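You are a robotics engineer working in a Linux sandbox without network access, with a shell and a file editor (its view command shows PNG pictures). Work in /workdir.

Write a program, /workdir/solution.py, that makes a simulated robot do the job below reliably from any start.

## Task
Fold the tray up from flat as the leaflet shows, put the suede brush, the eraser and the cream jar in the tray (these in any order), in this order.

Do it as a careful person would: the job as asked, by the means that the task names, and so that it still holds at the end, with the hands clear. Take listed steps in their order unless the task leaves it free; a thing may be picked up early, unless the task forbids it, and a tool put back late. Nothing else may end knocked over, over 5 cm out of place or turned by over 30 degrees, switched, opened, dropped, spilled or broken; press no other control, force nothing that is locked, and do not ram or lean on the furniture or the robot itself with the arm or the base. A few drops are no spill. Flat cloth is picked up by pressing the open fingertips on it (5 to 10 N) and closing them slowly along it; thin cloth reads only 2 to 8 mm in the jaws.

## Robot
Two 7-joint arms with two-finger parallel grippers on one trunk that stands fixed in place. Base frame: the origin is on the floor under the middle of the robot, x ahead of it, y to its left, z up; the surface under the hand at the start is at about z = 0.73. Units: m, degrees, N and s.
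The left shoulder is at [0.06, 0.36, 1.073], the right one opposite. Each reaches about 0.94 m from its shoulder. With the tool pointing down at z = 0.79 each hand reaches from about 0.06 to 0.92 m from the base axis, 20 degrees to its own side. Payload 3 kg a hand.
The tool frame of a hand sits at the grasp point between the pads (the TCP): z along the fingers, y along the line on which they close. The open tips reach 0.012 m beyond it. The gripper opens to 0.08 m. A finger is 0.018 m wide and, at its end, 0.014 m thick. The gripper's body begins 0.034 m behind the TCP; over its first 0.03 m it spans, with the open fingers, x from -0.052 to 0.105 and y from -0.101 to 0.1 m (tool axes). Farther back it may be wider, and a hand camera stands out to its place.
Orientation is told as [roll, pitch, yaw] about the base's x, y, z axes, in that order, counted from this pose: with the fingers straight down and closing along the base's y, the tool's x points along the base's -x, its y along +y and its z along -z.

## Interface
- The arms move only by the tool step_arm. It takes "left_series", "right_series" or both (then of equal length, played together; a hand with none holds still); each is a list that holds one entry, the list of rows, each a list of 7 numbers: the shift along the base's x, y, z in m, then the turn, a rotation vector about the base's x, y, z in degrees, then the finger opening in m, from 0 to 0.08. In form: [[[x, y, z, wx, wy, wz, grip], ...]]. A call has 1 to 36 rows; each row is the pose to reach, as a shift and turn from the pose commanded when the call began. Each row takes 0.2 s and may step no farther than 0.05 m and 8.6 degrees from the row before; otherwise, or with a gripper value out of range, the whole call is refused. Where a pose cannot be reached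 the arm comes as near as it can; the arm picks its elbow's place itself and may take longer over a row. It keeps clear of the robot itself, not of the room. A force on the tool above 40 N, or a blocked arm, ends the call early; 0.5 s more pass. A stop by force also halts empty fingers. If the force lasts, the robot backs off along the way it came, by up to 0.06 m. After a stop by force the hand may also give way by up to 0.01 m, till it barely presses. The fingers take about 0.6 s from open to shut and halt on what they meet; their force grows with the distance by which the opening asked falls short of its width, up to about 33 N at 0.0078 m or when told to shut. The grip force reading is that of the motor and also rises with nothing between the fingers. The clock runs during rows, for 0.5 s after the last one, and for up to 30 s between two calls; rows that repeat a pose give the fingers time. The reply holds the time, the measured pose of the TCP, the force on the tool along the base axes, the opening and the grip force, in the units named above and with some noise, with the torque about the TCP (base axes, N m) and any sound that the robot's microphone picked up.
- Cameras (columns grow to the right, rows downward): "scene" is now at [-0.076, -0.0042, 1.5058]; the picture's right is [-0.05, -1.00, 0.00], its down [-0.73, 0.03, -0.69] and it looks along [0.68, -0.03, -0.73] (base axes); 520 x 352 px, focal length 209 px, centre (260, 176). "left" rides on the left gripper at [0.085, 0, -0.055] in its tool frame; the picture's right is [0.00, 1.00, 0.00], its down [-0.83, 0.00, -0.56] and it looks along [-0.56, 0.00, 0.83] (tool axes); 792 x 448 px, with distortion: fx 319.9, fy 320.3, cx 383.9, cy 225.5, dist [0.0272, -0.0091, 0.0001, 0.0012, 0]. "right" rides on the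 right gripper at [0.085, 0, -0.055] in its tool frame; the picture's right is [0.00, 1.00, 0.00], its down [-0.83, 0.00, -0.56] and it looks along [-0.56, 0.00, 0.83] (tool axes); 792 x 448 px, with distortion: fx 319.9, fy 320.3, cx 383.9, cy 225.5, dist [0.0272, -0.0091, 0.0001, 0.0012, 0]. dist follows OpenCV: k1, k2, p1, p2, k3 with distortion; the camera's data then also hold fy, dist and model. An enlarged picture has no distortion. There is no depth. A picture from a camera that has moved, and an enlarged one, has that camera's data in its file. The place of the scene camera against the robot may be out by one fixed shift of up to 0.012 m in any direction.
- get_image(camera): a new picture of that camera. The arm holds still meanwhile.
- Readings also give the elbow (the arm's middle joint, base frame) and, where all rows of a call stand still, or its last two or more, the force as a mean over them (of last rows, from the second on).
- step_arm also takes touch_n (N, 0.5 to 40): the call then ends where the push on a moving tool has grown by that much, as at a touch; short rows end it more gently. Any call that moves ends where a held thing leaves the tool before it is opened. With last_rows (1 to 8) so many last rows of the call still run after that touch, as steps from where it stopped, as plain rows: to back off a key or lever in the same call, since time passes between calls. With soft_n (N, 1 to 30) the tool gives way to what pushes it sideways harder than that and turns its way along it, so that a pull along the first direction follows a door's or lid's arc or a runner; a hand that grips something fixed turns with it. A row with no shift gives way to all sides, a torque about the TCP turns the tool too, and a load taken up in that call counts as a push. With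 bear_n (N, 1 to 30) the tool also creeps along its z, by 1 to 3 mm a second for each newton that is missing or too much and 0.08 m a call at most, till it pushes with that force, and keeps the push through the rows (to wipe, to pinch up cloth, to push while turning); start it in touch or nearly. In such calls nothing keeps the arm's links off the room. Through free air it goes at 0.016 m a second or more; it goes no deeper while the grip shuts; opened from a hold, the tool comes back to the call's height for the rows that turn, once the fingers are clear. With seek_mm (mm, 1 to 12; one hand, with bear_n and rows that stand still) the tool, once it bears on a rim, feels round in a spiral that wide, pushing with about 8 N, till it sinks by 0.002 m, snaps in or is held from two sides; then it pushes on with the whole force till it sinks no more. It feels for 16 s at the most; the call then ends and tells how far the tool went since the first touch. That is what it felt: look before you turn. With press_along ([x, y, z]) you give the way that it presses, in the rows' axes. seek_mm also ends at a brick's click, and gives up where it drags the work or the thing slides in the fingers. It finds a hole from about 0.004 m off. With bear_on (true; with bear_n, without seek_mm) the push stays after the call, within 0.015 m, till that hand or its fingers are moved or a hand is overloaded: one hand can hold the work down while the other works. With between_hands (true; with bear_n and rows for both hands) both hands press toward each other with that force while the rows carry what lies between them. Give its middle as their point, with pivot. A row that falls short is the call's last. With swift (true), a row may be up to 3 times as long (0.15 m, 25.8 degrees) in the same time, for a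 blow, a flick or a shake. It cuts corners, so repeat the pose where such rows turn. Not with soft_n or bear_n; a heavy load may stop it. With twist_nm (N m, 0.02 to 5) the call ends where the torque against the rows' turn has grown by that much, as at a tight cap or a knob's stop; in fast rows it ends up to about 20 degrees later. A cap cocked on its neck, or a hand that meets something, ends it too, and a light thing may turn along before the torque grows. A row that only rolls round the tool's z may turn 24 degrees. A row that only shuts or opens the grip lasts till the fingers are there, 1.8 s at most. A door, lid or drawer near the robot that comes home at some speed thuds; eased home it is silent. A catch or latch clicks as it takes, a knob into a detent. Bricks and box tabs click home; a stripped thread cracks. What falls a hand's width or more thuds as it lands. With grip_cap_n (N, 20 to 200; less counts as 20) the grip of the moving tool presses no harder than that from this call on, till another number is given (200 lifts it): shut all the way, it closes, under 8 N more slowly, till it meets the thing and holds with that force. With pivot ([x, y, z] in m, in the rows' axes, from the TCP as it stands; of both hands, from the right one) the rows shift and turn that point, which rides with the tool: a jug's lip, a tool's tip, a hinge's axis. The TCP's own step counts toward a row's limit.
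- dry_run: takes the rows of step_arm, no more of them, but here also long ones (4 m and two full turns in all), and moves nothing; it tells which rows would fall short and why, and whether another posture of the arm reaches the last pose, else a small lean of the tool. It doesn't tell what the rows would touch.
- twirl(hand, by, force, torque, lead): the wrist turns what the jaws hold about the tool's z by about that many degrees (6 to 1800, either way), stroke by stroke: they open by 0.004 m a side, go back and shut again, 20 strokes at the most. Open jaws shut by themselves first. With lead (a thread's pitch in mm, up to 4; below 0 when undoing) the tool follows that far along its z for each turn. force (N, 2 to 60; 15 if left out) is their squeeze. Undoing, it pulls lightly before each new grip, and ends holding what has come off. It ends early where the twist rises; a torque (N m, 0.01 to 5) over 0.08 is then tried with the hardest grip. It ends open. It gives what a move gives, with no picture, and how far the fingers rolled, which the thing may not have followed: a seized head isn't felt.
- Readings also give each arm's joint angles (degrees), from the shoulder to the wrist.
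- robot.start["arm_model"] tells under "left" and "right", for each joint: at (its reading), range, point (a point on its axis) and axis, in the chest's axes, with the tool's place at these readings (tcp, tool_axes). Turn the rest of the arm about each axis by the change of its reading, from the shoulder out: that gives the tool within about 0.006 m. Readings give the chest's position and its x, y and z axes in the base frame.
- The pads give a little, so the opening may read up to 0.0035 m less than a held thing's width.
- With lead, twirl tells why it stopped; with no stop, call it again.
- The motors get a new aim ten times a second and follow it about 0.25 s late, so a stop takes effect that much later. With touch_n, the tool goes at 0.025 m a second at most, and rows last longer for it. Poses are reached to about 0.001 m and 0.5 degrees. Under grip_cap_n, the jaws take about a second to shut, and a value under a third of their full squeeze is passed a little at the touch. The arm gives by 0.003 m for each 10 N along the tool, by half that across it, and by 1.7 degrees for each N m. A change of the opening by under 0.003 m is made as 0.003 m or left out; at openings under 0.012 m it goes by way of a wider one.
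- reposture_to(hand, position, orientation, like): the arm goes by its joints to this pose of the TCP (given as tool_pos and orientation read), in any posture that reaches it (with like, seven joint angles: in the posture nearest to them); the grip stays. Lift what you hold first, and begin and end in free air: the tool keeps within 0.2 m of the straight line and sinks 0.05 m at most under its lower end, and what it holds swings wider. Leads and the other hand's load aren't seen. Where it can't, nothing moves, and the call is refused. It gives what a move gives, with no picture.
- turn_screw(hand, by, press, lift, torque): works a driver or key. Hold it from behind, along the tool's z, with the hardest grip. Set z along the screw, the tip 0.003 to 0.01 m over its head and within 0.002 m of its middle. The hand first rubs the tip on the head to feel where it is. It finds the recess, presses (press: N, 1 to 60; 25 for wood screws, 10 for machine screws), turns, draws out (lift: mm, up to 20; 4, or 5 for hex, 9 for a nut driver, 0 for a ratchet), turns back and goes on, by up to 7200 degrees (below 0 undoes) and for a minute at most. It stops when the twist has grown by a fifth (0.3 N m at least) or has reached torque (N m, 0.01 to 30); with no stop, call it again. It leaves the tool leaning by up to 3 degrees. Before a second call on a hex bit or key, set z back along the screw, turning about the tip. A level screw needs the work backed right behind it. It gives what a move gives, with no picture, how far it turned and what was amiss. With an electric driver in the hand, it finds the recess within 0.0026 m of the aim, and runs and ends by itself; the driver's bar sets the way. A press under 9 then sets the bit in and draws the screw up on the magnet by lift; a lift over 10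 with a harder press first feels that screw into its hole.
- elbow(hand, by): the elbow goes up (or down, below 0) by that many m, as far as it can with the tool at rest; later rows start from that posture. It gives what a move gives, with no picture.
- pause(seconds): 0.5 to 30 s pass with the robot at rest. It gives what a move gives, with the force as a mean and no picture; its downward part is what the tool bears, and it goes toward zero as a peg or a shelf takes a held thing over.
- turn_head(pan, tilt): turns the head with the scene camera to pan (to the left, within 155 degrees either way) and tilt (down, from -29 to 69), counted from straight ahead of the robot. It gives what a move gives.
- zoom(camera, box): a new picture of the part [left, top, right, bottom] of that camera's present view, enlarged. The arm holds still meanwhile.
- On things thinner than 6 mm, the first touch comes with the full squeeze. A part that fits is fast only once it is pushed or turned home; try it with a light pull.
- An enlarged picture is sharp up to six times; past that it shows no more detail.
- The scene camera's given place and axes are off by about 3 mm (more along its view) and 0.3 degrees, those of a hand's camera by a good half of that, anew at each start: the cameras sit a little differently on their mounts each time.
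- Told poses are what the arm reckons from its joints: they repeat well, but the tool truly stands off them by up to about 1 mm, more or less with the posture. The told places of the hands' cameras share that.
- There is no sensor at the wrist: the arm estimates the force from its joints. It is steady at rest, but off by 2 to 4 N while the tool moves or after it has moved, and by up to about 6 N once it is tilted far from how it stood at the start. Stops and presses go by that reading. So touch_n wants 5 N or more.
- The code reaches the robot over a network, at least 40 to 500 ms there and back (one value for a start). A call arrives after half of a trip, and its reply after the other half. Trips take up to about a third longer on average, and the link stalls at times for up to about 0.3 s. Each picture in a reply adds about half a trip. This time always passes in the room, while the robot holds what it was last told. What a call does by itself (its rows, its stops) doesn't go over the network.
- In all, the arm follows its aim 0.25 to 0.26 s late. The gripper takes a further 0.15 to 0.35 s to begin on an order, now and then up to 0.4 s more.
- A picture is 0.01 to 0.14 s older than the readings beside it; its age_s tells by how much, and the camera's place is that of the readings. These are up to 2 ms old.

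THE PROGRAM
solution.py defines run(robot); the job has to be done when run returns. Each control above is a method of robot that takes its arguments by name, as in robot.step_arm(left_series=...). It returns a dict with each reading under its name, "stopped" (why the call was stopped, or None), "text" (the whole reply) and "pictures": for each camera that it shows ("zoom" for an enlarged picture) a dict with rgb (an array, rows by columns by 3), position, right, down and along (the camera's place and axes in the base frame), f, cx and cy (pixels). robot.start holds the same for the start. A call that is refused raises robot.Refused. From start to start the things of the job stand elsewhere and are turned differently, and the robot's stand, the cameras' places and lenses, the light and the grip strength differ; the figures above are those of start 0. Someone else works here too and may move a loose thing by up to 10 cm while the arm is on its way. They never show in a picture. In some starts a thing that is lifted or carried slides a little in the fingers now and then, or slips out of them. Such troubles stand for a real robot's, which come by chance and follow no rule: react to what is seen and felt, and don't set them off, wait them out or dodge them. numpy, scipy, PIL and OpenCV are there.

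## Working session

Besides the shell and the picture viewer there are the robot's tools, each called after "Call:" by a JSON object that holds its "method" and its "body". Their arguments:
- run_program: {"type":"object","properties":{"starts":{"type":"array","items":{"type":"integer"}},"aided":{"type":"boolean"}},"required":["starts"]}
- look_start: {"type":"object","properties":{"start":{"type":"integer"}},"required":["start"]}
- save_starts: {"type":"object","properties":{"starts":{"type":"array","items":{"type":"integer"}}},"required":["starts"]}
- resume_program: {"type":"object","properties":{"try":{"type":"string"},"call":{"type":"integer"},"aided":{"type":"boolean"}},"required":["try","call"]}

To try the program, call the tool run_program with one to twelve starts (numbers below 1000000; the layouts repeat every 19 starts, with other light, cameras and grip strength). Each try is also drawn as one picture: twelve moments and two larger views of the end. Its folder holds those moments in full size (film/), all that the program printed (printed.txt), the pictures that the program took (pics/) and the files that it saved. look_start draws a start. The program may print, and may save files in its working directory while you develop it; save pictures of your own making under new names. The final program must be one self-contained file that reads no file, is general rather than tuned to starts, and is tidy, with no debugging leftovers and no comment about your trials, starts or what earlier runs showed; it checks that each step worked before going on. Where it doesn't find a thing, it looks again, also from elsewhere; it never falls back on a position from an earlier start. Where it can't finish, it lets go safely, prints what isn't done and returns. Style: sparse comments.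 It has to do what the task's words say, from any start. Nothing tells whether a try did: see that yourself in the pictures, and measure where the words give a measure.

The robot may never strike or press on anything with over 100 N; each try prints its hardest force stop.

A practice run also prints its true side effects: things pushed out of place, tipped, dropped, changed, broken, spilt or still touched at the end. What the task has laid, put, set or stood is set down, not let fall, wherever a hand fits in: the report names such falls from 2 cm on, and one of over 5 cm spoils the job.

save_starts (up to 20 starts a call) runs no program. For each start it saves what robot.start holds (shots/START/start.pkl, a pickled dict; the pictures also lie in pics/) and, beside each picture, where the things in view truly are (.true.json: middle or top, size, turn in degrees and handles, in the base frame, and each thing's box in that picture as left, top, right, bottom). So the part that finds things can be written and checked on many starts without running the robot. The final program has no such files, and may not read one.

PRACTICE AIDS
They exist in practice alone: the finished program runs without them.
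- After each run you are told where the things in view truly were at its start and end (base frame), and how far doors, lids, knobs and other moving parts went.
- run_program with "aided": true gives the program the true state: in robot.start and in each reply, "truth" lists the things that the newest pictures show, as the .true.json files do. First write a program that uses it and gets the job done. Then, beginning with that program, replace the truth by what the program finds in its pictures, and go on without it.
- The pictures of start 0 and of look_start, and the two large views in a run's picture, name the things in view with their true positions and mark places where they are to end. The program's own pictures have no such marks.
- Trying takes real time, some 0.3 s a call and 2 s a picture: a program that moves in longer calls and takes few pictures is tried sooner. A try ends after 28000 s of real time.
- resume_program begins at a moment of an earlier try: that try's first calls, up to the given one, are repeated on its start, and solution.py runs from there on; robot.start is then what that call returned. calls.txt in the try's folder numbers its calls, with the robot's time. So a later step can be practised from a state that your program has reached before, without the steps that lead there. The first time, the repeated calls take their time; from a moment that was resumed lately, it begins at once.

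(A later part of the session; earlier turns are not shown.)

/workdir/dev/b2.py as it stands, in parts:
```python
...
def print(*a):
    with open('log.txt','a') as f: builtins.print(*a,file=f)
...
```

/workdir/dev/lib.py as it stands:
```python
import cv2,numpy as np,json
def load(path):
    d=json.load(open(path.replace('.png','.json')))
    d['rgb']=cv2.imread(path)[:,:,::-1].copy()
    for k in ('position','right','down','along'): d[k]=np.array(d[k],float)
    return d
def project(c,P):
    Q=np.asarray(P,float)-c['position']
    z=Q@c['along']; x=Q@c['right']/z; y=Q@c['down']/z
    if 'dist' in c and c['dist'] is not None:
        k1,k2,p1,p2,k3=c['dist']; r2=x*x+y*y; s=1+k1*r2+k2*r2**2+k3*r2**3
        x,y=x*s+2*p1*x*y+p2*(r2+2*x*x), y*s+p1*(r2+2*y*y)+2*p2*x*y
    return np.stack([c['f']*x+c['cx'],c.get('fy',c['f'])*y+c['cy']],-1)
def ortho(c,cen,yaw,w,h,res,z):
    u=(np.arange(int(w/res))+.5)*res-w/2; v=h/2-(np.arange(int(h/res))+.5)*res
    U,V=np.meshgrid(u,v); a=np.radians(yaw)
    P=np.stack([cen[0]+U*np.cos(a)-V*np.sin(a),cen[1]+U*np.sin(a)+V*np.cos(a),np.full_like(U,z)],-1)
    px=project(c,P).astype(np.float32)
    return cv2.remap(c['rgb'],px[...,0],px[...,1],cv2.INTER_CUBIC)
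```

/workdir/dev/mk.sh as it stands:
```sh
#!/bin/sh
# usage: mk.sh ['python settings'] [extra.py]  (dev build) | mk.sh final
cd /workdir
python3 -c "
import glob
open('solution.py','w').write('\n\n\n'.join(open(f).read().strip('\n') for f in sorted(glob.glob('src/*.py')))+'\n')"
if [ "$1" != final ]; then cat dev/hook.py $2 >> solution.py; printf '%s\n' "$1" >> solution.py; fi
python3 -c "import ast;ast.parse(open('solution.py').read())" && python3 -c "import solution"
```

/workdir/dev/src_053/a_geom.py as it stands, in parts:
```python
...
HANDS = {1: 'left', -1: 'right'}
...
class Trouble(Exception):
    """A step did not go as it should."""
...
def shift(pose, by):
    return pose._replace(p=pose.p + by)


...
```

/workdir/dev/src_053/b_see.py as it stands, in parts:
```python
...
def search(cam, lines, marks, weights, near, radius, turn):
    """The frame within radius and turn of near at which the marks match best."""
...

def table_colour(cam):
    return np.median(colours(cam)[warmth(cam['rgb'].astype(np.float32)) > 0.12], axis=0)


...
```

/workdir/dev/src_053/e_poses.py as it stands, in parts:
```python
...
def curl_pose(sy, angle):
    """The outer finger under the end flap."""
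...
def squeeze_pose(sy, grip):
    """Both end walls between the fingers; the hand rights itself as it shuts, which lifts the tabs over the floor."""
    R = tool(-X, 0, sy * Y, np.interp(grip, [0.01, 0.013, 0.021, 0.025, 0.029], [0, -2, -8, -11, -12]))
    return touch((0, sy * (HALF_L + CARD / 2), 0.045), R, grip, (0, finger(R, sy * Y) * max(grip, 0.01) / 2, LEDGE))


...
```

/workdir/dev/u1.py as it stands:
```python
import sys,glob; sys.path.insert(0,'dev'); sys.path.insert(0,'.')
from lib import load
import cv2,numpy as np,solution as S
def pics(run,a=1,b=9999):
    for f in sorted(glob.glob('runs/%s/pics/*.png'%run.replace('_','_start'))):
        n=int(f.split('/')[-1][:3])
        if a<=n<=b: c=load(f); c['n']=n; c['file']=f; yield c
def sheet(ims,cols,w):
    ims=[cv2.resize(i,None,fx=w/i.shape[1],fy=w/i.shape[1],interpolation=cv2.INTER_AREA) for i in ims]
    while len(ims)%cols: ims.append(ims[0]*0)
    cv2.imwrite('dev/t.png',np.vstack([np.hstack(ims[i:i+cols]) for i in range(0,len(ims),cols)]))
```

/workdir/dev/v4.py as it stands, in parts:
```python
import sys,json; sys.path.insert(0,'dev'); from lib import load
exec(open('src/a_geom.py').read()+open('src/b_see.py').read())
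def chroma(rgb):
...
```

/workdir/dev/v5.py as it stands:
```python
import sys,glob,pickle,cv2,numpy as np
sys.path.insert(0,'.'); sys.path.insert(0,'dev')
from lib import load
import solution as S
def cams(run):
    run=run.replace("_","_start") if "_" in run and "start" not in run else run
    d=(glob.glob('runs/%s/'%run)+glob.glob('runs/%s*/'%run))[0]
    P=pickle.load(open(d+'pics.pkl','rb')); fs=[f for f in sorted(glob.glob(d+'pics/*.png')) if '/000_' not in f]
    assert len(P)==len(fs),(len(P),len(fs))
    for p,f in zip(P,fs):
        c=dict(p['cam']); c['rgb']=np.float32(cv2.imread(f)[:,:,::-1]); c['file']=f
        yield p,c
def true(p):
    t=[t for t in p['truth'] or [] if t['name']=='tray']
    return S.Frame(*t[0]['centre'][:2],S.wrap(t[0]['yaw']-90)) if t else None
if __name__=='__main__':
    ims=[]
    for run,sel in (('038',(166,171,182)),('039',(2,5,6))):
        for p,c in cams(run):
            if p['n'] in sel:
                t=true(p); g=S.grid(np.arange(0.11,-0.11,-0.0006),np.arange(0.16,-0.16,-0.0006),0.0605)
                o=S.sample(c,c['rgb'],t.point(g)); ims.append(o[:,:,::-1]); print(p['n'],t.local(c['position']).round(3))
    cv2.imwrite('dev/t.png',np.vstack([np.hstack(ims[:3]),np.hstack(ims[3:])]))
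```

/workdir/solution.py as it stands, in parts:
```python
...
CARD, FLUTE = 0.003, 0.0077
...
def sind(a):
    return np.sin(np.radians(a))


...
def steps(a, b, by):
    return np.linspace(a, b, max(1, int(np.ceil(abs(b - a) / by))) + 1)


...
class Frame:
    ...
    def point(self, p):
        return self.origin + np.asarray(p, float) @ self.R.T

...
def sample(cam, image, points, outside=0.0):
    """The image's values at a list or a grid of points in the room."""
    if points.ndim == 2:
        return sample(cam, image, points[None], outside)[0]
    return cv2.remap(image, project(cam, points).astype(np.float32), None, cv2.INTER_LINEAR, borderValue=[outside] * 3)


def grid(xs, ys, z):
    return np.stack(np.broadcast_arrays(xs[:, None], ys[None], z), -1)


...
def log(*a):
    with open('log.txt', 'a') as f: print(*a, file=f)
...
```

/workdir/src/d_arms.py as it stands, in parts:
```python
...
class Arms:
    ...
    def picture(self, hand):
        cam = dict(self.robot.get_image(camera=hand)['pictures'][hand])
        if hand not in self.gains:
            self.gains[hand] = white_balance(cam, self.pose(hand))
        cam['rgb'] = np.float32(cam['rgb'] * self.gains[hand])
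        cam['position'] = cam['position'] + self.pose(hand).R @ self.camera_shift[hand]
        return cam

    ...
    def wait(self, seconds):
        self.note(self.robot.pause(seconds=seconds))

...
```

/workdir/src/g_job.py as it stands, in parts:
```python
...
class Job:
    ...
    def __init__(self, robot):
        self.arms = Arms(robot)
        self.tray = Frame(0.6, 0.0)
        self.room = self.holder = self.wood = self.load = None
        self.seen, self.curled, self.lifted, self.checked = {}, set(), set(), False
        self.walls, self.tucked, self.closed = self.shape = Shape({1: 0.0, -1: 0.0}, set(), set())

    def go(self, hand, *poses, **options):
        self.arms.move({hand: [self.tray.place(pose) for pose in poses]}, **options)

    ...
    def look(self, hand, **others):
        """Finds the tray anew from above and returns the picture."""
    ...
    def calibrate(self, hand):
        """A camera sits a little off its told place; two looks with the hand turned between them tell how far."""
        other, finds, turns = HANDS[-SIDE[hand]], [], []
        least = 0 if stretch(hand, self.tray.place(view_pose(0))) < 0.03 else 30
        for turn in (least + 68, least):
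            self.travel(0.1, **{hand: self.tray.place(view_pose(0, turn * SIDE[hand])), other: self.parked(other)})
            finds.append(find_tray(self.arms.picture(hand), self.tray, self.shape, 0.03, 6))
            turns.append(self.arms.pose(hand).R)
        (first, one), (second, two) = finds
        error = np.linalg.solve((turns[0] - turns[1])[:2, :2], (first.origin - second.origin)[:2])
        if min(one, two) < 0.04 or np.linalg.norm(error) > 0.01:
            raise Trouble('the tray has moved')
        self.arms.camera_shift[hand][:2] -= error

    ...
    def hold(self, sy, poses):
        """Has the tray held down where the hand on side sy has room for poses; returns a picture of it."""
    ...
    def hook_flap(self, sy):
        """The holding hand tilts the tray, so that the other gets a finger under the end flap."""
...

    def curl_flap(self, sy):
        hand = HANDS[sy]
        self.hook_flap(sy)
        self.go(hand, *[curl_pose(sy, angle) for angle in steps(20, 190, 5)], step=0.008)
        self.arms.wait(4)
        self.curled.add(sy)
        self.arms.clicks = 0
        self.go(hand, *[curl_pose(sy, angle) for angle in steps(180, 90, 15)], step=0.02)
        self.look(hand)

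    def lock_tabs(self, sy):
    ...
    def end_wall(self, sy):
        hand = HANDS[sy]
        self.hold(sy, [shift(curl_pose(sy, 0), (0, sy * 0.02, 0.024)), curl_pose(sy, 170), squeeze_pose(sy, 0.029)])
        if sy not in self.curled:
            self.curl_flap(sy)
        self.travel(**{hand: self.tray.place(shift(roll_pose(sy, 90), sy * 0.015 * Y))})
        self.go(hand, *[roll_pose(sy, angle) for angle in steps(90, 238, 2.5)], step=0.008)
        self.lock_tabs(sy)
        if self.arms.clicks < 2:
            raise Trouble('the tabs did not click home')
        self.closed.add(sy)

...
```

Call:
{"method": "resume_program", "body": {"try": "057_start2031", "call": 162, "aided": true}}

```text
start 2031: the program ran to its end; ended at 430 s after 11 calls; force stops 0; side effects: care tray front is still touched; care tray right inner is still touched; picture: runs/058_start2031/film.png
truly, at the start (base frame, m): tray middle [0.691, 0.164, 0.731], turned -90.0 degrees; suede brush middle [0.709, -0.263, 0.755], turned -113.0 degrees; tray inside top [0.695, 0.164, 0.733], turned -90.0 degrees; eraser middle [0.781, -0.299, 0.75], turned -124.0 degrees; cream jar middle [0.859, -0.337, 0.76], turned -117.0 degrees; tray left front ear middle [0.592, 0.306, 0.731], turned to 0.0 degrees (shut 90.0, open 0.0); tray left outer wall middle [0.692, 0.306, 0.731], turned to 0.0 degrees (shut 90.0, open 0.0); tray left wall top middle [0.692, 0.339, 0.731], turned to 0.0 degrees (shut 90.0, open 0.0); tray front wall middle [0.591, 0.164, 0.731], turned to 0.0 degrees (shut 90.0, open 0.0); tray left inner wall middle [0.692, 0.37, 0.731], turned to 0.0 degrees (shut 90.0, open 0.0); tray left back ear middle [0.791, 0.306, 0.731], turned to 0.0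 degrees (shut 90.0, open 0.0); tray back wall middle [0.792, 0.164, 0.731], turned to 0.0 degrees (shut 90.0, open 0.0); tray right front ear middle [0.592, 0.022, 0.731], turned to 0.0 degrees (shut 90.0, open 0.0); tray right outer wall middle [0.691, 0.021, 0.731], turned to 0.0 degrees (shut 90.0, open 0.0); small black work board middle [0.776, -0.296, 0.735], turned -117.0 degrees; tray right wall top middle [0.691, -0.011, 0.731], turned to 0.0 degrees (shut 90.0, open 0.0)
truly, at the end (base frame, m): tray middle [0.637, 0.162, 0.732], turned -100.0 degrees; suede brush middle [0.709, -0.263, 0.755], turned -113.0 degrees; tray inside top [0.641, 0.161, 0.733], turned -100.0 degrees; eraser middle [0.781, -0.299, 0.75], turned -124.0 degrees; cream jar middle [0.859, -0.337, 0.76], turned -117.0 degrees; tray right inner wall middle [0.602, -0.042, 0.732], turned to 0.0 degrees (shut 90.0, open 0.0); tray right wall top middle [0.608, -0.011, 0.732], turned to -0.0 degrees (shut 90.0, open 0.0); tray left front ear middle [0.616, 0.277, 0.759], turned to 88.9 degrees (shut 90.0, open 0.0); tray right outer wall middle [0.613, 0.021, 0.732], turned to 0.0 degrees (shut 90.0, open 0.0); tray front wall middle [0.566, 0.174, 0.761], turned to 90.1 degrees (shut 90.0, open 0.0); tray right front ear middle [0.58, 0.06, 0.759], turned to 89.7 degrees (shut 90.0, open 0.0); tray right back ear middle [0.658, 0.046, 0.76], turned to 88.9 degrees (shut 90.0, open 0.0); tray left outer wall middle [0.66, 0.302, 0.732], turned to 0.7 degrees (shut 90.0, open 0.0); tray left back ear middle [0.695, 0.266, 0.76], turned to 86.1 degrees (shut 90.0, open 0.0); tray back wall middle [0.708, 0.15, 0.761], turned to 88.7 degrees (shut 90.0, open 0.0); tray left inner wall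 middle [0.671, 0.366, 0.733], turned to 0.0 degrees (shut 90.0, open 0.0)
truly, parts that move: tray left front ear turns from 90 (shut) to 0 (open) degrees: 0 at the start, -68.3 to 150.4 on the way, 88.9 at the end; tray left outer wall turns from 90 (shut) to 0 (open) degrees: 0 at the start, 0 to 0.8 on the way, 0.7 at the end; tray left wall top turns from 90 (shut) to 0 (open) degrees: 0 at the start, 0 to 0.2 on the way, 0.2 at the end; tray front wall turns from 90 (shut) to 0 (open) degrees: 0 at the start, -0.8 to 157.8 on the way, 90.1 at the end; tray left inner wall turns from 90 (shut) to 0 (open) degrees: 0 at the start, 0 to 0 on the way, 0 at the end; tray left back ear turns from 90 (shut) to 0 (open) degrees: 0 at the start, -71.3 to 150.9 on the way, 86.1 at the end; tray back wall turns from 90 (shut) to 0 (open) degrees: 0 at the start, 0 to 158.7 on the way, 88.7 at the end; tray right front ear turns from 90 (shut) to 0 (open) degrees: 0 at the start, -68.3 to 151 on the way, 89.7 at the end
```

```bash
cd /workdir && cat runs/058_start2031/log.txt | sed 's/bw=.*rfe=[0-9]*//' | cut -c1-220; cat > dev/u2.py <<'E'
from u1 import *
ims=[]
for c in pics('058_2031',1,400):
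    im=c['rgb'][...,::-1].copy(); im=np.uint8(np.clip(im*1.6,0,255)); cv2.putText(im,str(c['n']),(10,50),0,1.8,(0,0,255),4); ims.append(im)
sheet(ims[:4],2,792)
E
python3 dev/u2.py
```

```text
    #1 r[   1 -211   23] F[ 0 -2  1] w70 |  (0.636 0.162 -10.0)
         [0.636, 0.162, 0.732] t0 right inner wall [0.602, -0.042, 0.732] t-0.0 left inner wall [0.671, 0.366, 0.732] t0.0 [[[0.598, -0.062, 0.732]]]
    #2 l[-72  61  41] F[ 2 -1  1] w3 |  (0.636 0.164 -10.0)
         [0.636, 0.164, 0.732] t0 right inner wall [0.602, -0.039, 0.733] t0.0 left inner wall [0.671, 0.366, 0.732] t0.0 [[[0.598, -0.06, 0.734]]]
    #5 r[   1 -193   23] F[-1 -3  2] w71 |  (0.637 0.165 -10.0)
         [0.637, 0.165, 0.732] t0 right inner wall [0.602, -0.038, 0.732] t0.0 left inner wall [0.671, 0.366, 0.732] t0.0 [[[0.599, -0.059, 0.732]]]
    #8 l[-72  62  40] F[ 0  9 12] w3 |  (0.637 0.162 -10.0)
         [0.637, 0.162, 0.732] t0 right inner wall [0.602, -0.042, 0.732] t0.0 left inner wall [0.671, 0.366, 0.732] t0.0 [[[0.599, -0.062, 0.732]]]
    #11 l[-73  61  40] F[2 8 9] w3 |  (0.637 0.162 -10.0)
         [0.637, 0.162, 0.732] t0 right inner wall [0.602, -0.042, 0.732] t0.0 left inner wall [0.671, 0.366, 0.732] t0.0 [[[0.599, -0.062, 0.732]]]
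#11 t=430 cpu=0 END 
```

View /workdir/dev/t.png

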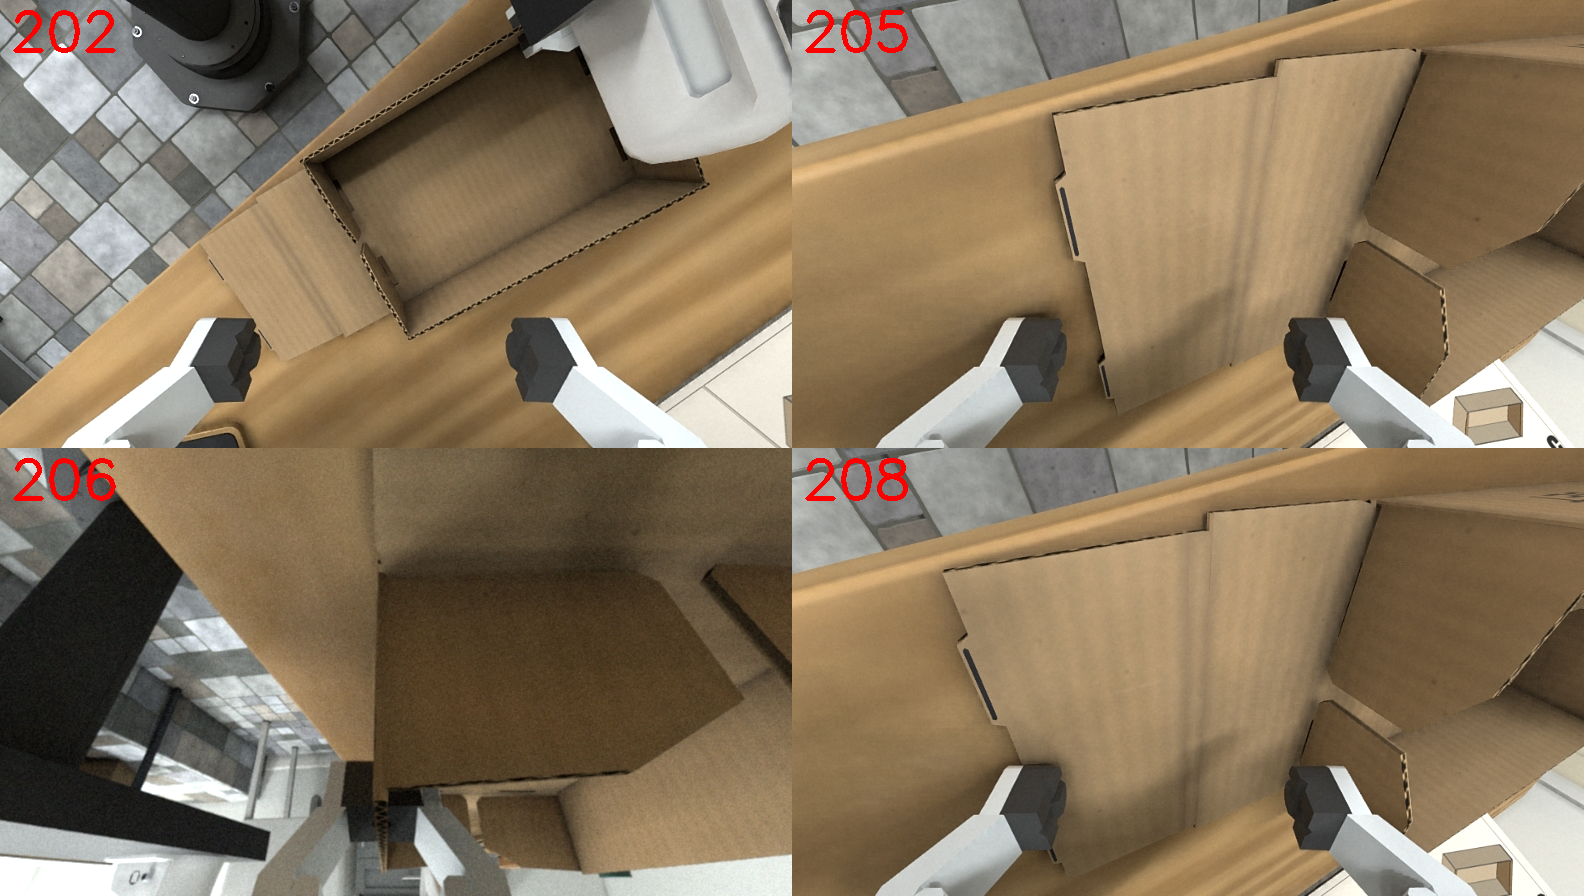

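```bash
cd /workdir && grep -v "^    #" runs/057_start2028/log.txt | head -50 | cut -c1-150; for s in 2021 2025; do grep -B14 "TROUBLE" runs/057_start$s/log.txt | sed 's/| bw=.*rwt=[0-9]*//' | cut -c1-150;  grep -A8 "TROUBLE" runs/057_start$s/log.txt | grep eraser; done
```

```text
#0 t=0 == prepare ()
#0 t=0 == survey ()
  #2 find r0.30 (0.651 0.074 -18.3) q0.091 err [ 0 -6] -0.3 | 
  #3 find r0.30 (0.653 0.078 -18.5) q0.113 err [ 1 -2] -0.5 | 
  #5 find r0.30 (0.656 0.074 -18.3) q0.093 err [ 5 -5] -0.3 | 
  #6 find r0.30 (0.652 0.077 -18.5) q0.110 err [ 0 -3] -0.5 | 
  #8 reposture_to left [-34. -19.  29. 150.  13.  48. -15.]
  #10 find r0.12 (0.651 0.071 -17.6) q0.083 err [ 1 -9] 0.4 | 
     angle None amp 0.013 med 0.003
     angle None amp 0.005 med 0.003
  spot (0.598 0.080 0.2) edge (0.528 0.000 0.2)
  #12 find r0.02 (0.646 0.079 -17.8) q0.041 err [-6 -3] 0.2 | 
  #21 reposture_to left [-34. -19.  29. 150.  12.  48. -15.]
  #23 find r0.12 (0.618 0.079 0.9) q0.040 err [ 0 -8] -0.1 | 
     angle None amp 0.011 med 0.004
     angle None amp 0.005 med 0.003
  #25 find r0.02 (0.619 0.084 0.7) q0.039 err [ 1 -3] -0.3 | 
  #33 reposture_to left [-34. -19.  29. 150.  12.  48. -15.]
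  #35 find r0.12 (0.607 0.074 1.3) q0.043 err [  3 -10] 0.3 | 
     angle None amp 0.012 med 0.004
     angle None amp 0.006 med 0.003
  #37 find r0.03 (0.602 0.084 1.2) q0.105 err [-1  0] 0.2 | 
  #39 find r0.03 (0.603 0.083 1.2) q0.146 err [ 0 -1] 0.2 | 
  calib right [-0.2  1.8  0. ]
  #41 find r0.03 (0.609 0.082 1.3) q0.035 err [ 6 -2] 0.3 | 
  #43 find r0.03 (0.605 0.077 0.6) q0.073 err [ 2 -7] -0.4 | 
  #43 TROUBLE Trouble('the tray has moved') | 
#44 t=85 == prepare ()
#44 t=85 == survey ()
  #46 find r0.30 (0.602 0.076 1.0) q0.085 err [-1 -8] 0.0 | 
  #47 find r0.30 (0.604 0.083 1.2) q0.115 err [ 1 -1] 0.2 | 
  #49 find r0.30 (0.607 0.076 1.1) q0.064 err [ 4 -8] 0.1 | 
  #50 find r0.30 (0.603 0.082 1.3) q0.101 err [ 0 -2] 0.3 | 
  #53 find r0.12 (0.607 0.075 1.2) q0.042 err [ 4 -9] 0.2 | 
     angle None amp 0.013 med 0.003
     angle None amp 0.005 med 0.003
  spot (0.599 0.080 0.2) edge (0.529 0.000 0.2)
  #55 find r0.03 (0.603 0.085 1.1) q0.105 err [0 0] 0.1 | 
  #57 find r0.03 (0.603 0.085 1.3) q0.143 err [0 1] 0.3 | 
  calib right [-0.3  1.4  0. ]
  #59 find r0.03 (0.609 0.082 1.3) q0.034 err [ 6 -3] 0.3 | 
  #61 find r0.03 (0.604 0.078 0.6) q0.071 err [ 1 -7] -0.4 | 
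  #61 TROUBLE Trouble('the tray has moved') | 
  #63 reposture_to left [-34. -20.  29. 150.  13.  48. -14.]
#63 t=117 == prepare ()
#63 t=117 == survey ()
  #65 find r0.30 (0.602 0.076 1.0) q0.084 err [-1 -8] 0.0 | 
  #66 find r0.30 (0.605 0.083 1.2) q0.118 err [ 2 -2] 0.2 | 
  #68 find r0.30 (0.607 0.077 1.1) q0.062 err [ 4 -7] 0.1 | 
  #69 find r0.30 (0.603 0.082 1.3) q0.096 err [ 0 -2] 0.3 | 
#257 t=620 == check ()
  #260 find r0.12 (0.535 0.121 -10.0) q0.191 err [0 0] 0.0 
  #260 suede brush (0.523 0.153 79.3) base 0.00 err [-1  1] -1 (0.748, 0)
#260 t=625 == put ('eraser',)
#260 t=625 == fetch_tray ()
    #261 l[-120  304  250] F[ 2  0 -2] w80 r[ 204 -177  151] F[-2  0  1] w80  (0.535 0.121 -10.0)
  #262 eraser (0.706 -0.131 -9.9) base 0.01 err [1 1] 1 (0.75, 0)
  #262 cream jar (0.711 -0.043 -90.0) base 0.01 err [-1  2] -86 (0.76, 0)
  grasp [0.    0.    0.022] heading -0 tilt 0 0.052
    #263 r[ 213 -218   90] F[ 0 -1  1] w52  (0.535 0.121 -10.0)
  #264 eraser (0.710 -0.132 -10.1) base 0.01 err [5 1] 1 (0.75, 0)
  #264 cream jar (0.710 -0.046 45.0) base 0.01 err [ 0 -1] 49 (0.76, 0)
    #265 r[ 213 -218   65] F[0 0 0] w52  (0.535 0.121 -10.0)
  #266 STOP stopped in row 12 (right hand): the force on the tool changed by as much as was asked; the commanded pose now lies on the row's line, as f
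  #266 TROUBLE Trouble('the fingers have met something on the way to the eraser') 
  #266 TROUBLE Trouble('the fingers have met something on the way to the eraser') | bw=90 fw=90 lbe=90 lfe=90 liw=88 low=90 lwt=91 rbe=90 rfe=90 riw=91 row=90 rwt=89
#269 t=646 == put ('eraser',)
#258 t=534 == check ()
  #261 find r0.12 (0.586 0.060 -9.9) q0.226 err [1 2] 0.1 
  #261 suede brush (0.575 0.095 80.0) base 0.00 err [0 0] -0 (0.748, 0)
#261 t=538 == put ('eraser',)
#261 t=538 == fetch_tray ()
    #262 l[-168  296  250] F[0 0 0] w80 r[ 245 -280  150] F[ 2  0 -1] w80  (0.584 0.059 -10.0)
  #263 eraser (0.780 -0.217 -36.9) base 0.01 err [2 0] 0 (0.75, 0)
  #263 cream jar (0.824 -0.138 -90.0) base 0.01 err [1 3] -60 (0.76, 0)
  grasp [0.    0.    0.022] heading -0 tilt 0 0.052
    #264 r[ 241 -237   90] F[ 1 -1  0] w52  (0.584 0.059 -10.0)
  #265 eraser (0.783 -0.218 -36.9) base 0.01 err [6 1] 0 (0.75, 0)
  #265 cream jar (0.818 -0.157 0.0) base 0.01 err [-2 13] 29 (0.76, 0)
    #266 r[ 241 -237   64] F[ 0 -4  0] w52  (0.584 0.059 -10.0)
  #267 STOP stopped in row 5 (right hand): the force on the tool changed by as much as was asked; the commanded pose now lies on the row's line, as fa
  #267 TROUBLE Trouble('the fingers have met something on the way to the eraser') 
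  #267 TROUBLE Trouble('the fingers have met something on the way to the eraser') | bw=89 fw=90 lbe=90 lfe=90 liw=89 low=90 lwt=90 rbe=90 rfe=90 riw=90 row=90 rwt=89
#270 t=554 == put ('eraser',)
```

```bash
cd /workdir && cat > dev/u9.py <<'E'
from v5 import *
from solution import *
def ribs(cam, tray, sy):
    phase = np.arange(60) / 12
    points = tray.point(grid(steps(-0.05, 0.05, 0.002), sy * (0.192 + phase * FLUTE), CARD))
    grey = np.log(sample(cam, cam['rgb'].mean(-1), points) + 4)
    wave = ((grey - grey.mean(1, keepdims=True)) * np.hanning(60) * np.exp(2j * np.pi * phase)).mean(1)
    return np.hypot(np.median(wave.real), np.median(wave.imag))
rows=[]
for d in sorted(glob.glob('runs/057_*')+glob.glob('runs/050_*')+glob.glob('runs/047_*')):
    for p,c in cams(d[5:]):
        if p.get('radius')!=0.12 or len(p['tucked'])<2 or len(p['closed'])==2: continue
        t=true(p); T={x['name']:x for x in p['truth']}
        if not t: continue
        sy=1 if 'left' in c['file'] else -1
        if sy in p['closed']: continue
        yaw=T['tray']['yaw']; nm={1:'left',-1:'right'}[sy if sind(yaw)<0 else -sy]
        ang=[T.get('tray %s %s'%(nm,w),{}).get('now') for w in ('outer wall','wall top','inner wall')]
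        rows.append((ribs(c,t,sy),ang,d[5:],p['n'],sy))
flat=[r for r in rows if r[1][0] is not None and r[1][0]<10]; up=[r for r in rows if r not in flat]
print(len(flat),len(up))
for r in sorted(flat,key=lambda r:r[0])[:8]: print(r)
print(np.median([r[0] for r in flat]))
for r in sorted(up,key=lambda r:-r[0])[:8]: print(r)
E
python3 dev/u9.py
```

```text
109 73
(np.float64(0.0027138284983610167), [0.1, 0.0, None], '057_start1019', 160, -1)
(np.float64(0.0027425674956502904), [0.5, 1.2, None], '057_start1019', 206, 1)
(np.float64(0.002743373150474664), [0.7, 0.3, None], '057_start2025', 203, 1)
(np.float64(0.0027909904545179477), [0.7, 0.3, None], '057_start2025', 198, 1)
(np.float64(0.0028222130763390528), [0.6, 0.7, None], '050_start56', 220, 1)
(np.float64(0.002828697598218289), [0.7, 0.1, None], '047_start30', 243, 1)
(np.float64(0.0028398925153413075), [0.6, 1.2, None], '057_start1019', 201, 1)
(np.float64(0.0029242580287201997), [0.8, 0.4, None], '047_start21', 173, 1)
0.003536457059009662
(np.float64(0.021009910945551408), [None, 51.1, 1.4], '047_start10', 159, -1)
(np.float64(0.019328927618502037), [None, 50.6, 1.4], '050_start22', 235, 1)
(np.float64(0.019269417408495196), [None, 50.5, 1.4], '050_start104', 231, 1)
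(np.float64(0.017248916460498514), [None, 51.2, 1.4], '057_start1007', 216, 1)
(np.float64(0.016314213350773044), [None, 52.5, 1.4], '057_start1019', 171, -1)
(np.float64(0.016300427172132047), [None, 51.0, 1.4], '047_start10', 198, 1)
(np.float64(0.015237110890446057), [None, 50.8, 1.4], '057_start2022', 180, -1)
(np.float64(0.014567374529364496), [None, 50.4, 1.4], '057_start2023', 216, 1)
```

```bash
cd /workdir && cat > dev/u2.py <<'E'
from v5 import *
from u1 import sheet
ims=[]
for run,sel in (('057_2028',(35,41)),('057_1019',(171,)),('057_1007',(216,)),('057_2031',(173,)),('057_2022',(180,))):
    for p,c in cams(run):
        if p['n'] in sel: ims.append(np.uint8(c['rgb'][...,::-1]))
sheet(ims,2,792)
E
python3 dev/u2.py; grep -h "STOP" runs/057_start2021/log.txt runs/057_start2025/log.txt | cut -c1-400; python3 - <<'E'
import pickle
for r,n in (('2021',266),('2025',267)):
    for j in pickle.load(open('runs/057_start%s/joints.pkl'%r,'rb')):
        if n-2<=j[0]<=n+1: print(j[0],j[2]['right'][:4])
E
```

```text
  #219 STOP stopped in row 2 (left hand): the held thing left the tool
  #266 STOP stopped in row 12 (right hand): the force on the tool changed by as much as was asked; the commanded pose now lies on the row's line, as far along as the tool got
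  #302 STOP stopped in row 21 (right hand): the force on the tool changed by as much as was asked; the commanded pose now lies on the row's line, as far along as the tool got
  #172 STOP stopped in row 2 (right hand): the held thing left the tool
  #175 STOP stopped in row 2 (right hand): the held thing left the tool
  #177 STOP stopped in row 2 (right hand): the held thing left the tool
  #221 STOP stopped in row 2 (left hand): the held thing left the tool
  #224 STOP stopped in row 2 (left hand): the held thing left the tool
  #267 STOP stopped in row 5 (right hand): the force on the tool changed by as much as was asked; the commanded pose now lies on the row's line, as far along as the tool got
  #301 STOP stopped in row 22 (right hand): the force on the tool changed by as much as was asked; the commanded pose now lies on the row's line, as far along as the tool got
265 ([17.1, 44.0, 2.7, 93.8, -2.8, 42.3, 30.7], [0.7065, -0.1306, 0.8073], [0.0, 0.0, -9.5], [-0.4, 0.2, -0.3])
266 ([17.3, 48.1, 2.5, 92.2, -2.9, 39.8, 30.7], [0.7075, -0.1309, 0.7733], [-0.1, 0.0, -9.5], [-0.2, -2.5, 0.4])
267 ([17.0, 36.6, 2.9, 94.6, -2.3, 48.9, 30.4], [0.7062, -0.1308, 0.8798], [0.0, 0.0, -9.5], [-0.5, -1.3, 1.1])
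266 ([8.2, 52.5, 4.2, 78.1, -4.4, 49.6, 50.4], [0.78, -0.2162, 0.8065], [0.0, 0.0, -36.9], [0.1, -3.5, 0.3])
267 ([8.2, 53.9, 4.1, 77.5, -4.4, 48.6, 50.4], [0.7802, -0.2161, 0.7936], [0.0, 0.0, -36.8], [-0.3, -0.1, 1.1])
268 ([8.2, 45.5, 4.2, 79.1, -3.7, 55.5, 50.1], [0.7796, -0.216, 0.8797], [0.0, -0.1, -36.8], [-0.8, 0.0, -0.3])
```

View /workdir/dev/t.png

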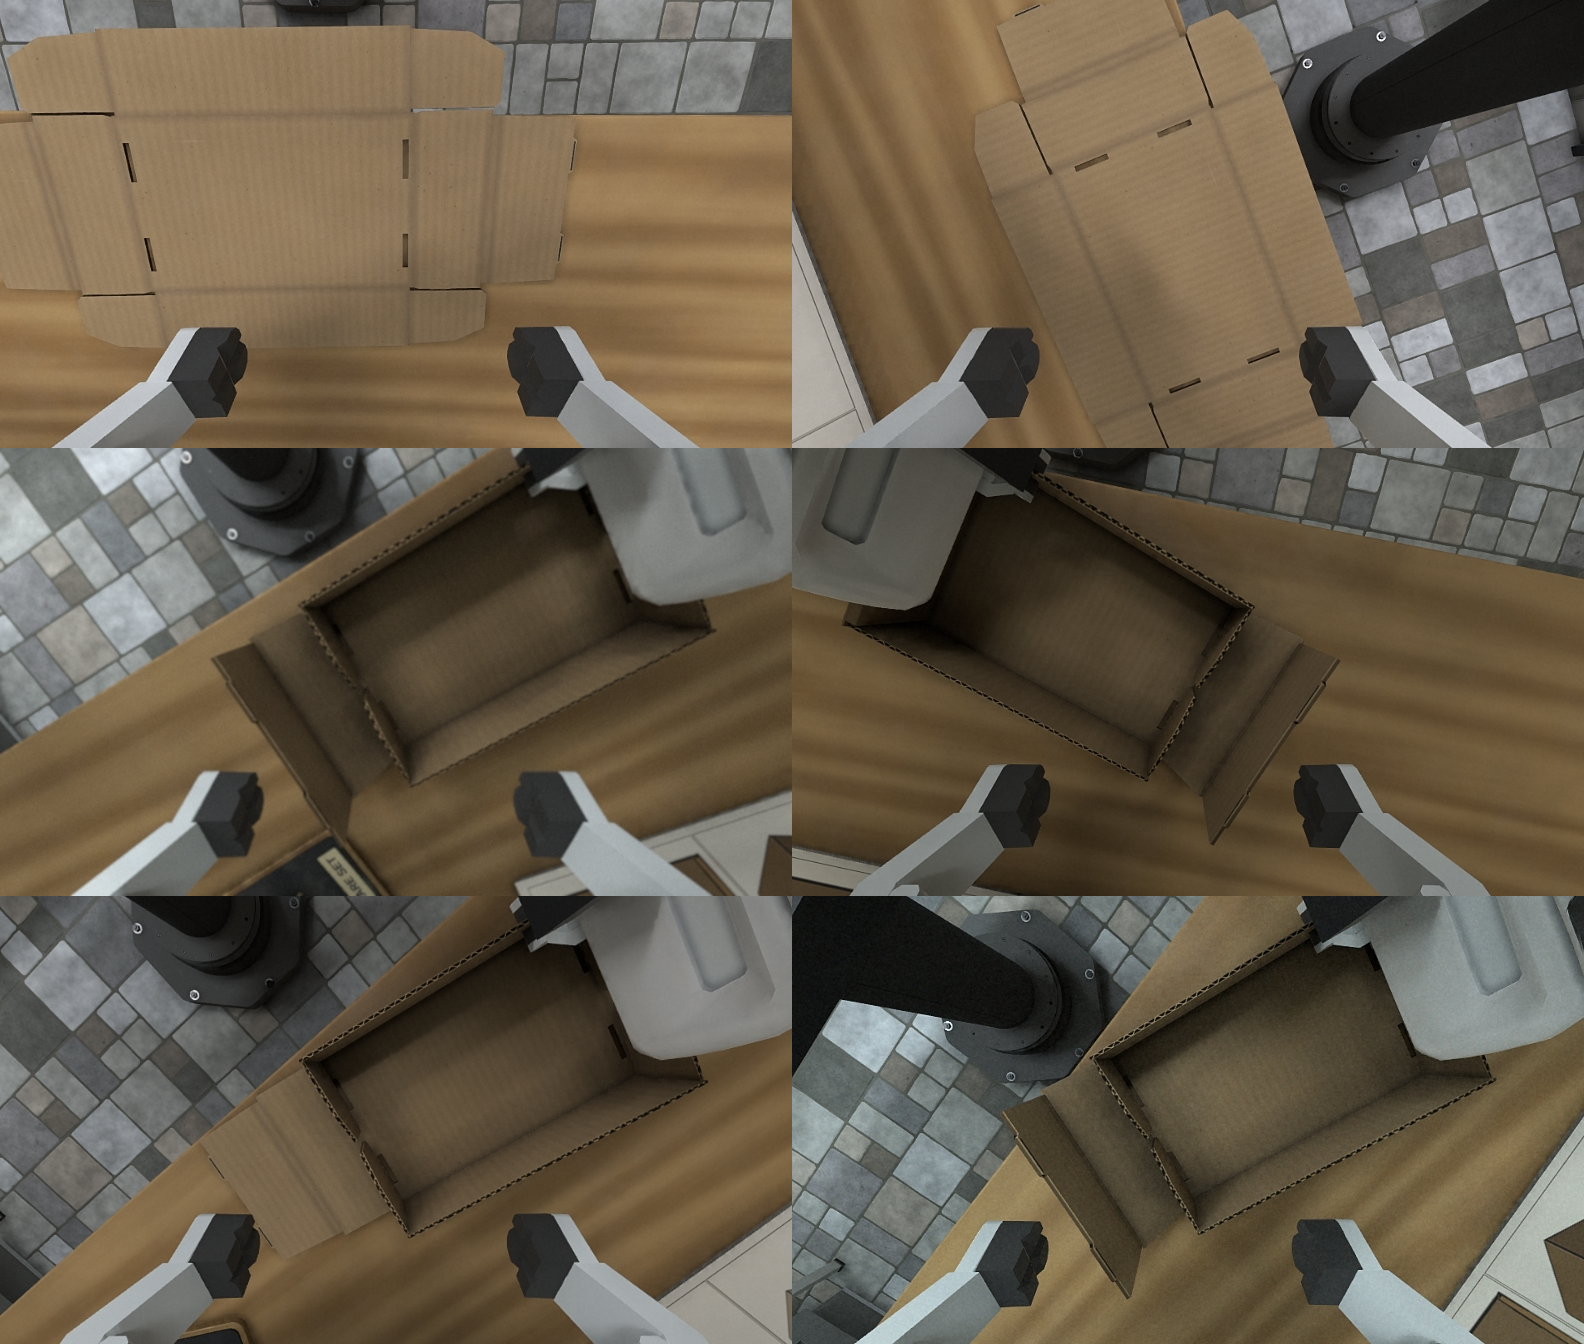

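```bash
cd /workdir && for s in 2021 2025; do grep -A16 "TROUBLE" runs/057_start$s/log.txt | grep -E "eraser \(|jar \(" | head -6; echo; done
cat > dev/u9.py <<'E'
from v5 import *
from solution import *
def flap_shade(cam, tray, sy):
    grey = np.log(cv2.GaussianBlur(cam['rgb'].mean(-1), (0, 0), 2) + 4)
    return sample(cam, grey - np.median(grey), tray.point(grid(steps(-0.06, 0.06, 0.004), sy * steps(0.13, 0.23, 0.004), CARD)))
rows=[]
for d in sorted(glob.glob('runs/057_*')+glob.glob('runs/050_*')+glob.glob('runs/047_*')):
    ref={}
    for p,c in cams(d[5:]):
        if p.get('radius')!=0.12 or len(p['tucked'])<2 or len(p['closed'])==2: continue
        t=true(p); T={x['name']:x for x in p['truth']}
        if not t: continue
        sy=1 if 'left' in c['file'] else -1
        if sy in p['closed']: continue
        yaw=T['tray']['yaw']; nm={1:'left',-1:'right'}[sy if sind(yaw)<0 else -sy]
        ang=[T.get('tray %s %s'%(nm,w),{}).get('now') for w in ('outer wall','wall top','inner wall')]
        s=flap_shade(c,t,sy)
        if sy in ref: rows.append((round(float(np.mean(abs(s-ref[sy]))),3),round(float(np.median(abs(s-ref[sy]))),3),ang,d[5:],p['n'],sy))
        if ang[1] is not None and ang[1]<10 and (sy not in ref or '2031' not in d): ref[sy]=s
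flat=[r for r in rows if r[2][1] is not None and r[2][1]<10]; up=[r for r in rows if r not in flat]
print(len(flat),len(up))
for r in sorted(flat,key=lambda r:-r[0])[:14]: print(r)
print(np.median([r[0] for r in flat]))
for r in sorted(up,key=lambda r:r[0])[:8]: print(r)
print([r for r in rows if '2031' in r[3]])
E
python3 dev/u9.py
```

```text
  #273 eraser (0.670 -0.183 -1.9) base 0.01 err [-1  0] 0 (0.75, 0)
  #273 cream jar (0.713 -0.042 -90.0) base 0.01 err [2 3] -86 (0.76, 0)
  #275 eraser (0.671 -0.183 0.0) base 0.01 err [0 0] 2 (0.75, 0)
  #275 cream jar (0.712 -0.042 -90.0) base 0.01 err [1 3] -86 (0.76, 0)

  #274 eraser (0.780 -0.216 -36.5) base 0.01 err [2 0] 0 (0.75, 0)
  #274 cream jar (0.817 -0.168 -90.0) base 0.01 err [2 3] -61 (0.76, 0)
  #276 eraser (0.782 -0.217 -36.9) base 0.01 err [5 1] 0 (0.75, 0)
  #276 cream jar (0.819 -0.170 18.4) base 0.01 err [5 1] 47 (0.76, 0)

52 64
(0.206, 0.177, [50.8, 1.3, 1.4], '050_start35', 191, -1)
(0.11, 0.109, [0.0, 0.0, None], '047_start35', 142, -1)
(0.098, 0.062, [0.7, 0.5, None], '047_start35', 192, 1)
(0.08, 0.082, [0.0, -0.0, -0.1], '057_start2031', 224, -1)
(0.078, 0.077, [0.6, 0.7, None], '050_start56', 220, 1)
(0.074, 0.076, [0.0, -0.0, -0.1], '057_start2031', 280, -1)
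(0.069, 0.069, [0.0, -0.0, -0.0], '057_start2031', 336, -1)
(0.068, 0.061, [0.8, 0.6, None], '057_start2023', 205, 1)
(0.066, 0.067, [0.8, 0.4, None], '057_start2016', 194, 1)
(0.061, 0.062, [0.8, 0.4, None], '047_start21', 178, 1)
(0.061, 0.061, [0.7, 0.4, None], '047_start34', 174, 1)
(0.061, 0.043, [0.8, 0.4, None], '050_start101', 190, 1)
(0.06, 0.027, [0.1, 0.0, None], '047_start13', 194, -1)
(0.059, 0.059, [0.8, 0.4, None], '050_start104', 220, 1)
0.044
(0.257, 0.229, [None, 51.2, 1.5], '050_start103', 207, 1)
(0.272, 0.307, [None, 50.6, 1.5], '057_start1019', 217, 1)
(0.284, 0.222, [None, 50.9, 1.5], '050_start101', 201, 1)
(0.285, 0.292, [None, 51.2, 1.4], '057_start1007', 216, 1)
(0.289, 0.231, [None, 51.7, 1.5], '050_start106', 232, 1)
(0.289, 0.173, [None, 51.9, 1.5], '057_start2024', 210, 1)
(0.294, 0.302, [None, 51.9, 1.5], '057_start2028', 248, 1)
(0.295, 0.167, [None, 51.7, 1.5], '050_start19', 222, 1)
[(0.007, 0.007, [0.0, -0.0, -0.1], '057_start2031', 173, -1), (0.08, 0.082, [0.0, -0.0, -0.1], '057_start2031', 224, -1), (0.006, 0.005, [0.0, -0.0, -0.1], '057_start2031', 229, -1), (0.074, 0.076, [0.0, -0.0, -0.1], '057_start2031', 280, -1), (0.005, 0.004, [0.0, -0.0, -0.1], '057_start2031', 285, -1), (0.069, 0.069, [0.0, -0.0, -0.0], '057_start2031', 336, -1), (0.027, 0.027, [0.0, -0.0, -0.0], '057_start2031', 341, -1)]
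```

```bash
cd /workdir && python3 - <<'E'
def sub(f,a,b,n=1):
    s=open(f).read(); assert s.count(a)==n,(f,a,s.count(a))
    open(f,'w').write(s.replace(a,b))
sub('src/b_see.py','''def table_colour(cam):''','''def flap_shade(cam, tray, sy):
    """How bright the place is where an end flap lies while it is flat, against the whole picture."""
    grey = np.log(cv2.GaussianBlur(cam['rgb'].mean(-1), (0, 0), 2) + 4)
    place = grid(steps(-0.06, 0.06, 0.004), sy * steps(0.13, 0.23, 0.004), CARD)
    return sample(cam, grey - np.median(grey), tray.point(place))


def table_colour(cam):''')
sub('src/g_job.py','''    def curl_flap(self, sy):
        hand = HANDS[sy]
        self.hook_flap(sy)
        self.go(hand, *[curl_pose(sy, angle) for angle in steps(20, 190, 5)], step=0.008)
        self.arms.wait(4)
        self.curled.add(sy)
        self.arms.clicks = 0
        self.go(hand, *[curl_pose(sy, angle) for angle in steps(180, 90, 15)], step=0.02)
        self.look(hand)
''','''    def curl_flap(self, sy, before):
        hand = HANDS[sy]
        flat = self.flat_flaps.setdefault(sy, flap_shade(before, self.tray, sy))
        self.hook_flap(sy)
        self.go(hand, *[curl_pose(sy, angle) for angle in steps(20, 190, 5)], step=0.008)
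        self.arms.wait(4)
        self.go(hand, *[curl_pose(sy, angle) for angle in steps(180, 90, 15)], step=0.02)
        after = self.look(hand)
        if np.mean(abs(flap_shade(after, self.tray, sy) - flat)) < 0.15:
            raise Trouble('an end flap has not come up')
        self.curled.add(sy)
        self.arms.clicks = 0
''')
sub('src/g_job.py','''        self.hold(sy, [shift(curl_pose(sy, 0), (0, sy * 0.02, 0.024)), curl_pose(sy, 170), squeeze_pose(sy, 0.029)])
        if sy not in self.curled:
            self.curl_flap(sy)
''','''        poses = [shift(curl_pose(sy, 0), (0, sy * 0.02, 0.024)), curl_pose(sy, 170), squeeze_pose(sy, 0.029)]
        cam = self.hold(sy, poses)
        if sy not in self.curled:
            self.curl_flap(sy, cam)
''')
sub('src/g_job.py','''        self.seen, self.curled, self.lifted, self.checked = {}, set(), set(), False
''','''        self.seen, self.lifted, self.checked = {}, set(), False
        self.flat_flaps, self.curled = {}, set()
''')
sub('src/g_job.py','min(one, two) < 0.04 or','min(one, two) < 0.02 or')
sub('src/h_run.py','tries=4','tries=6')
E
python3 - <<'E'
import glob,re,collections,numpy as np
D=collections.defaultdict(list)
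for f in sorted(glob.glob('runs/057_*/log.txt')):
    for l in open(f):
        m=re.search(r'== (\w+)',l)
        if m: step=m.group(1)
        m=re.search(r'#(\d+) find r(\S+) .* q(\S+) err \[ *(\S+) +(\S+)\] (\S+)',l)
        if m: D[step,m.group(2)].append((float(m.group(3)),max(abs(int(m.group(4))),abs(int(m.group(5)))),f[14:18],int(m.group(1))))
for k,v in D.items(): print(k,len(v),sorted(v)[:4],'worst err',sorted(v,key=lambda x:-x[1])[:2])
E
sh dev/mk.sh "STRICT=False; VERBOSE=('end_wall','long_wall','ears','put','prepare','fetch_tray')"
```

```text
('survey', '0.30') 56 [(0.002, 244, '2023', 3), (0.027, 291, '2031', 3), (0.027, 622, '2046', 3), (0.029, 348, '1007', 6)] worst err [(0.027, 622, '2046', 3), (0.035, 551, '2021', 3)]
('survey', '0.12') 45 [(0.04, 8, '2028', 23), (0.042, 9, '2028', 53), (0.043, 10, '2028', 35), (0.076, 9, '2028', 73)] worst err [(0.043, 10, '2028', 35), (0.083, 9, '2028', 10)]
('survey', '0.02') 26 [(0.039, 3, '2028', 25), (0.041, 6, '2028', 12), (0.085, 3, '2022', 13), (0.089, 3, '2022', 29)] worst err [(0.041, 6, '2028', 12), (0.108, 3, '1007', 12)]
('survey', '0.20') 5 [(0.108, 1, '2025', 25), (0.123, 2, '2023', 24), (0.146, 2, '2022', 25), (0.147, 2, '1007', 26)] worst err [(0.147, 2, '1007', 26), (0.148, 2, '2021', 24)]
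('survey', '0.03') 56 [(0.034, 6, '2028', 59), (0.035, 6, '2028', 41), (0.04, 6, '2028', 79), (0.065, 3, '1019', 49)] worst err [(0.073, 7, '2028', 43), (0.071, 7, '2028', 61)]
('long_wall', '0.12') 50 [(0.043, 4, '2028', 110), (0.046, 2, '1019', 86), (0.048, 1, '1019', 108), (0.07, 2, '2022', 89)] worst err [(0.071, 5, '2028', 84), (0.043, 4, '2028', 110)]
('long_wall', '0.02') 50 [(0.049, 4, '2028', 94), (0.054, 2, '2022', 99), (0.056, 4, '2028', 96), (0.057, 0, '1007', 87)] worst err [(0.065, 6, '1019', 94), (0.057, 4, '2022', 97)]
('ears', '0.12') 72 [(0.037, 3, '2016', 147), (0.042, 2, '2020', 146), (0.045, 5, '1019', 157), (0.046, 2, '2022', 164)] worst err [(0.046, 5, '1019', 143), (0.045, 5, '1019', 157)]
('end_wall', '0.12') 63 [(0.036, 2, '2031', 341), (0.047, 2, '2020', 162), (0.047, 5, '2016', 163), (0.048, 5, '1019', 160)] worst err [(0.048, 5, '1019', 160), (0.052, 5, '1019', 171)]
('check', '0.12') 46 [(0.089, 1, '1019', 301), (0.094, 1, '1019', 243), (0.096, 1, '1019', 267), (0.107, 1, '1019', 284)] worst err [(0.13, 2, '1007', 268), (0.147, 2, '1007', 285)]
('fetch_tray', '0.10') 33 [(0.028, 19, '2016', 241), (0.041, 10, '1007', 256), (0.054, 9, '1019', 255), (0.082, 8, '2028', 288)] worst err [(0.088, 22, '2020', 240), (0.028, 19, '2016', 241)]
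('fetch_tray', '0.12') 4 [(0.136, 2, '1019', 258), (0.155, 1, '2016', 244), (0.194, 1, '1007', 259), (0.233, 1, '2020', 243)] worst err [(0.136, 2, '1019', 258), (0.194, 1, '1007', 259)]
```

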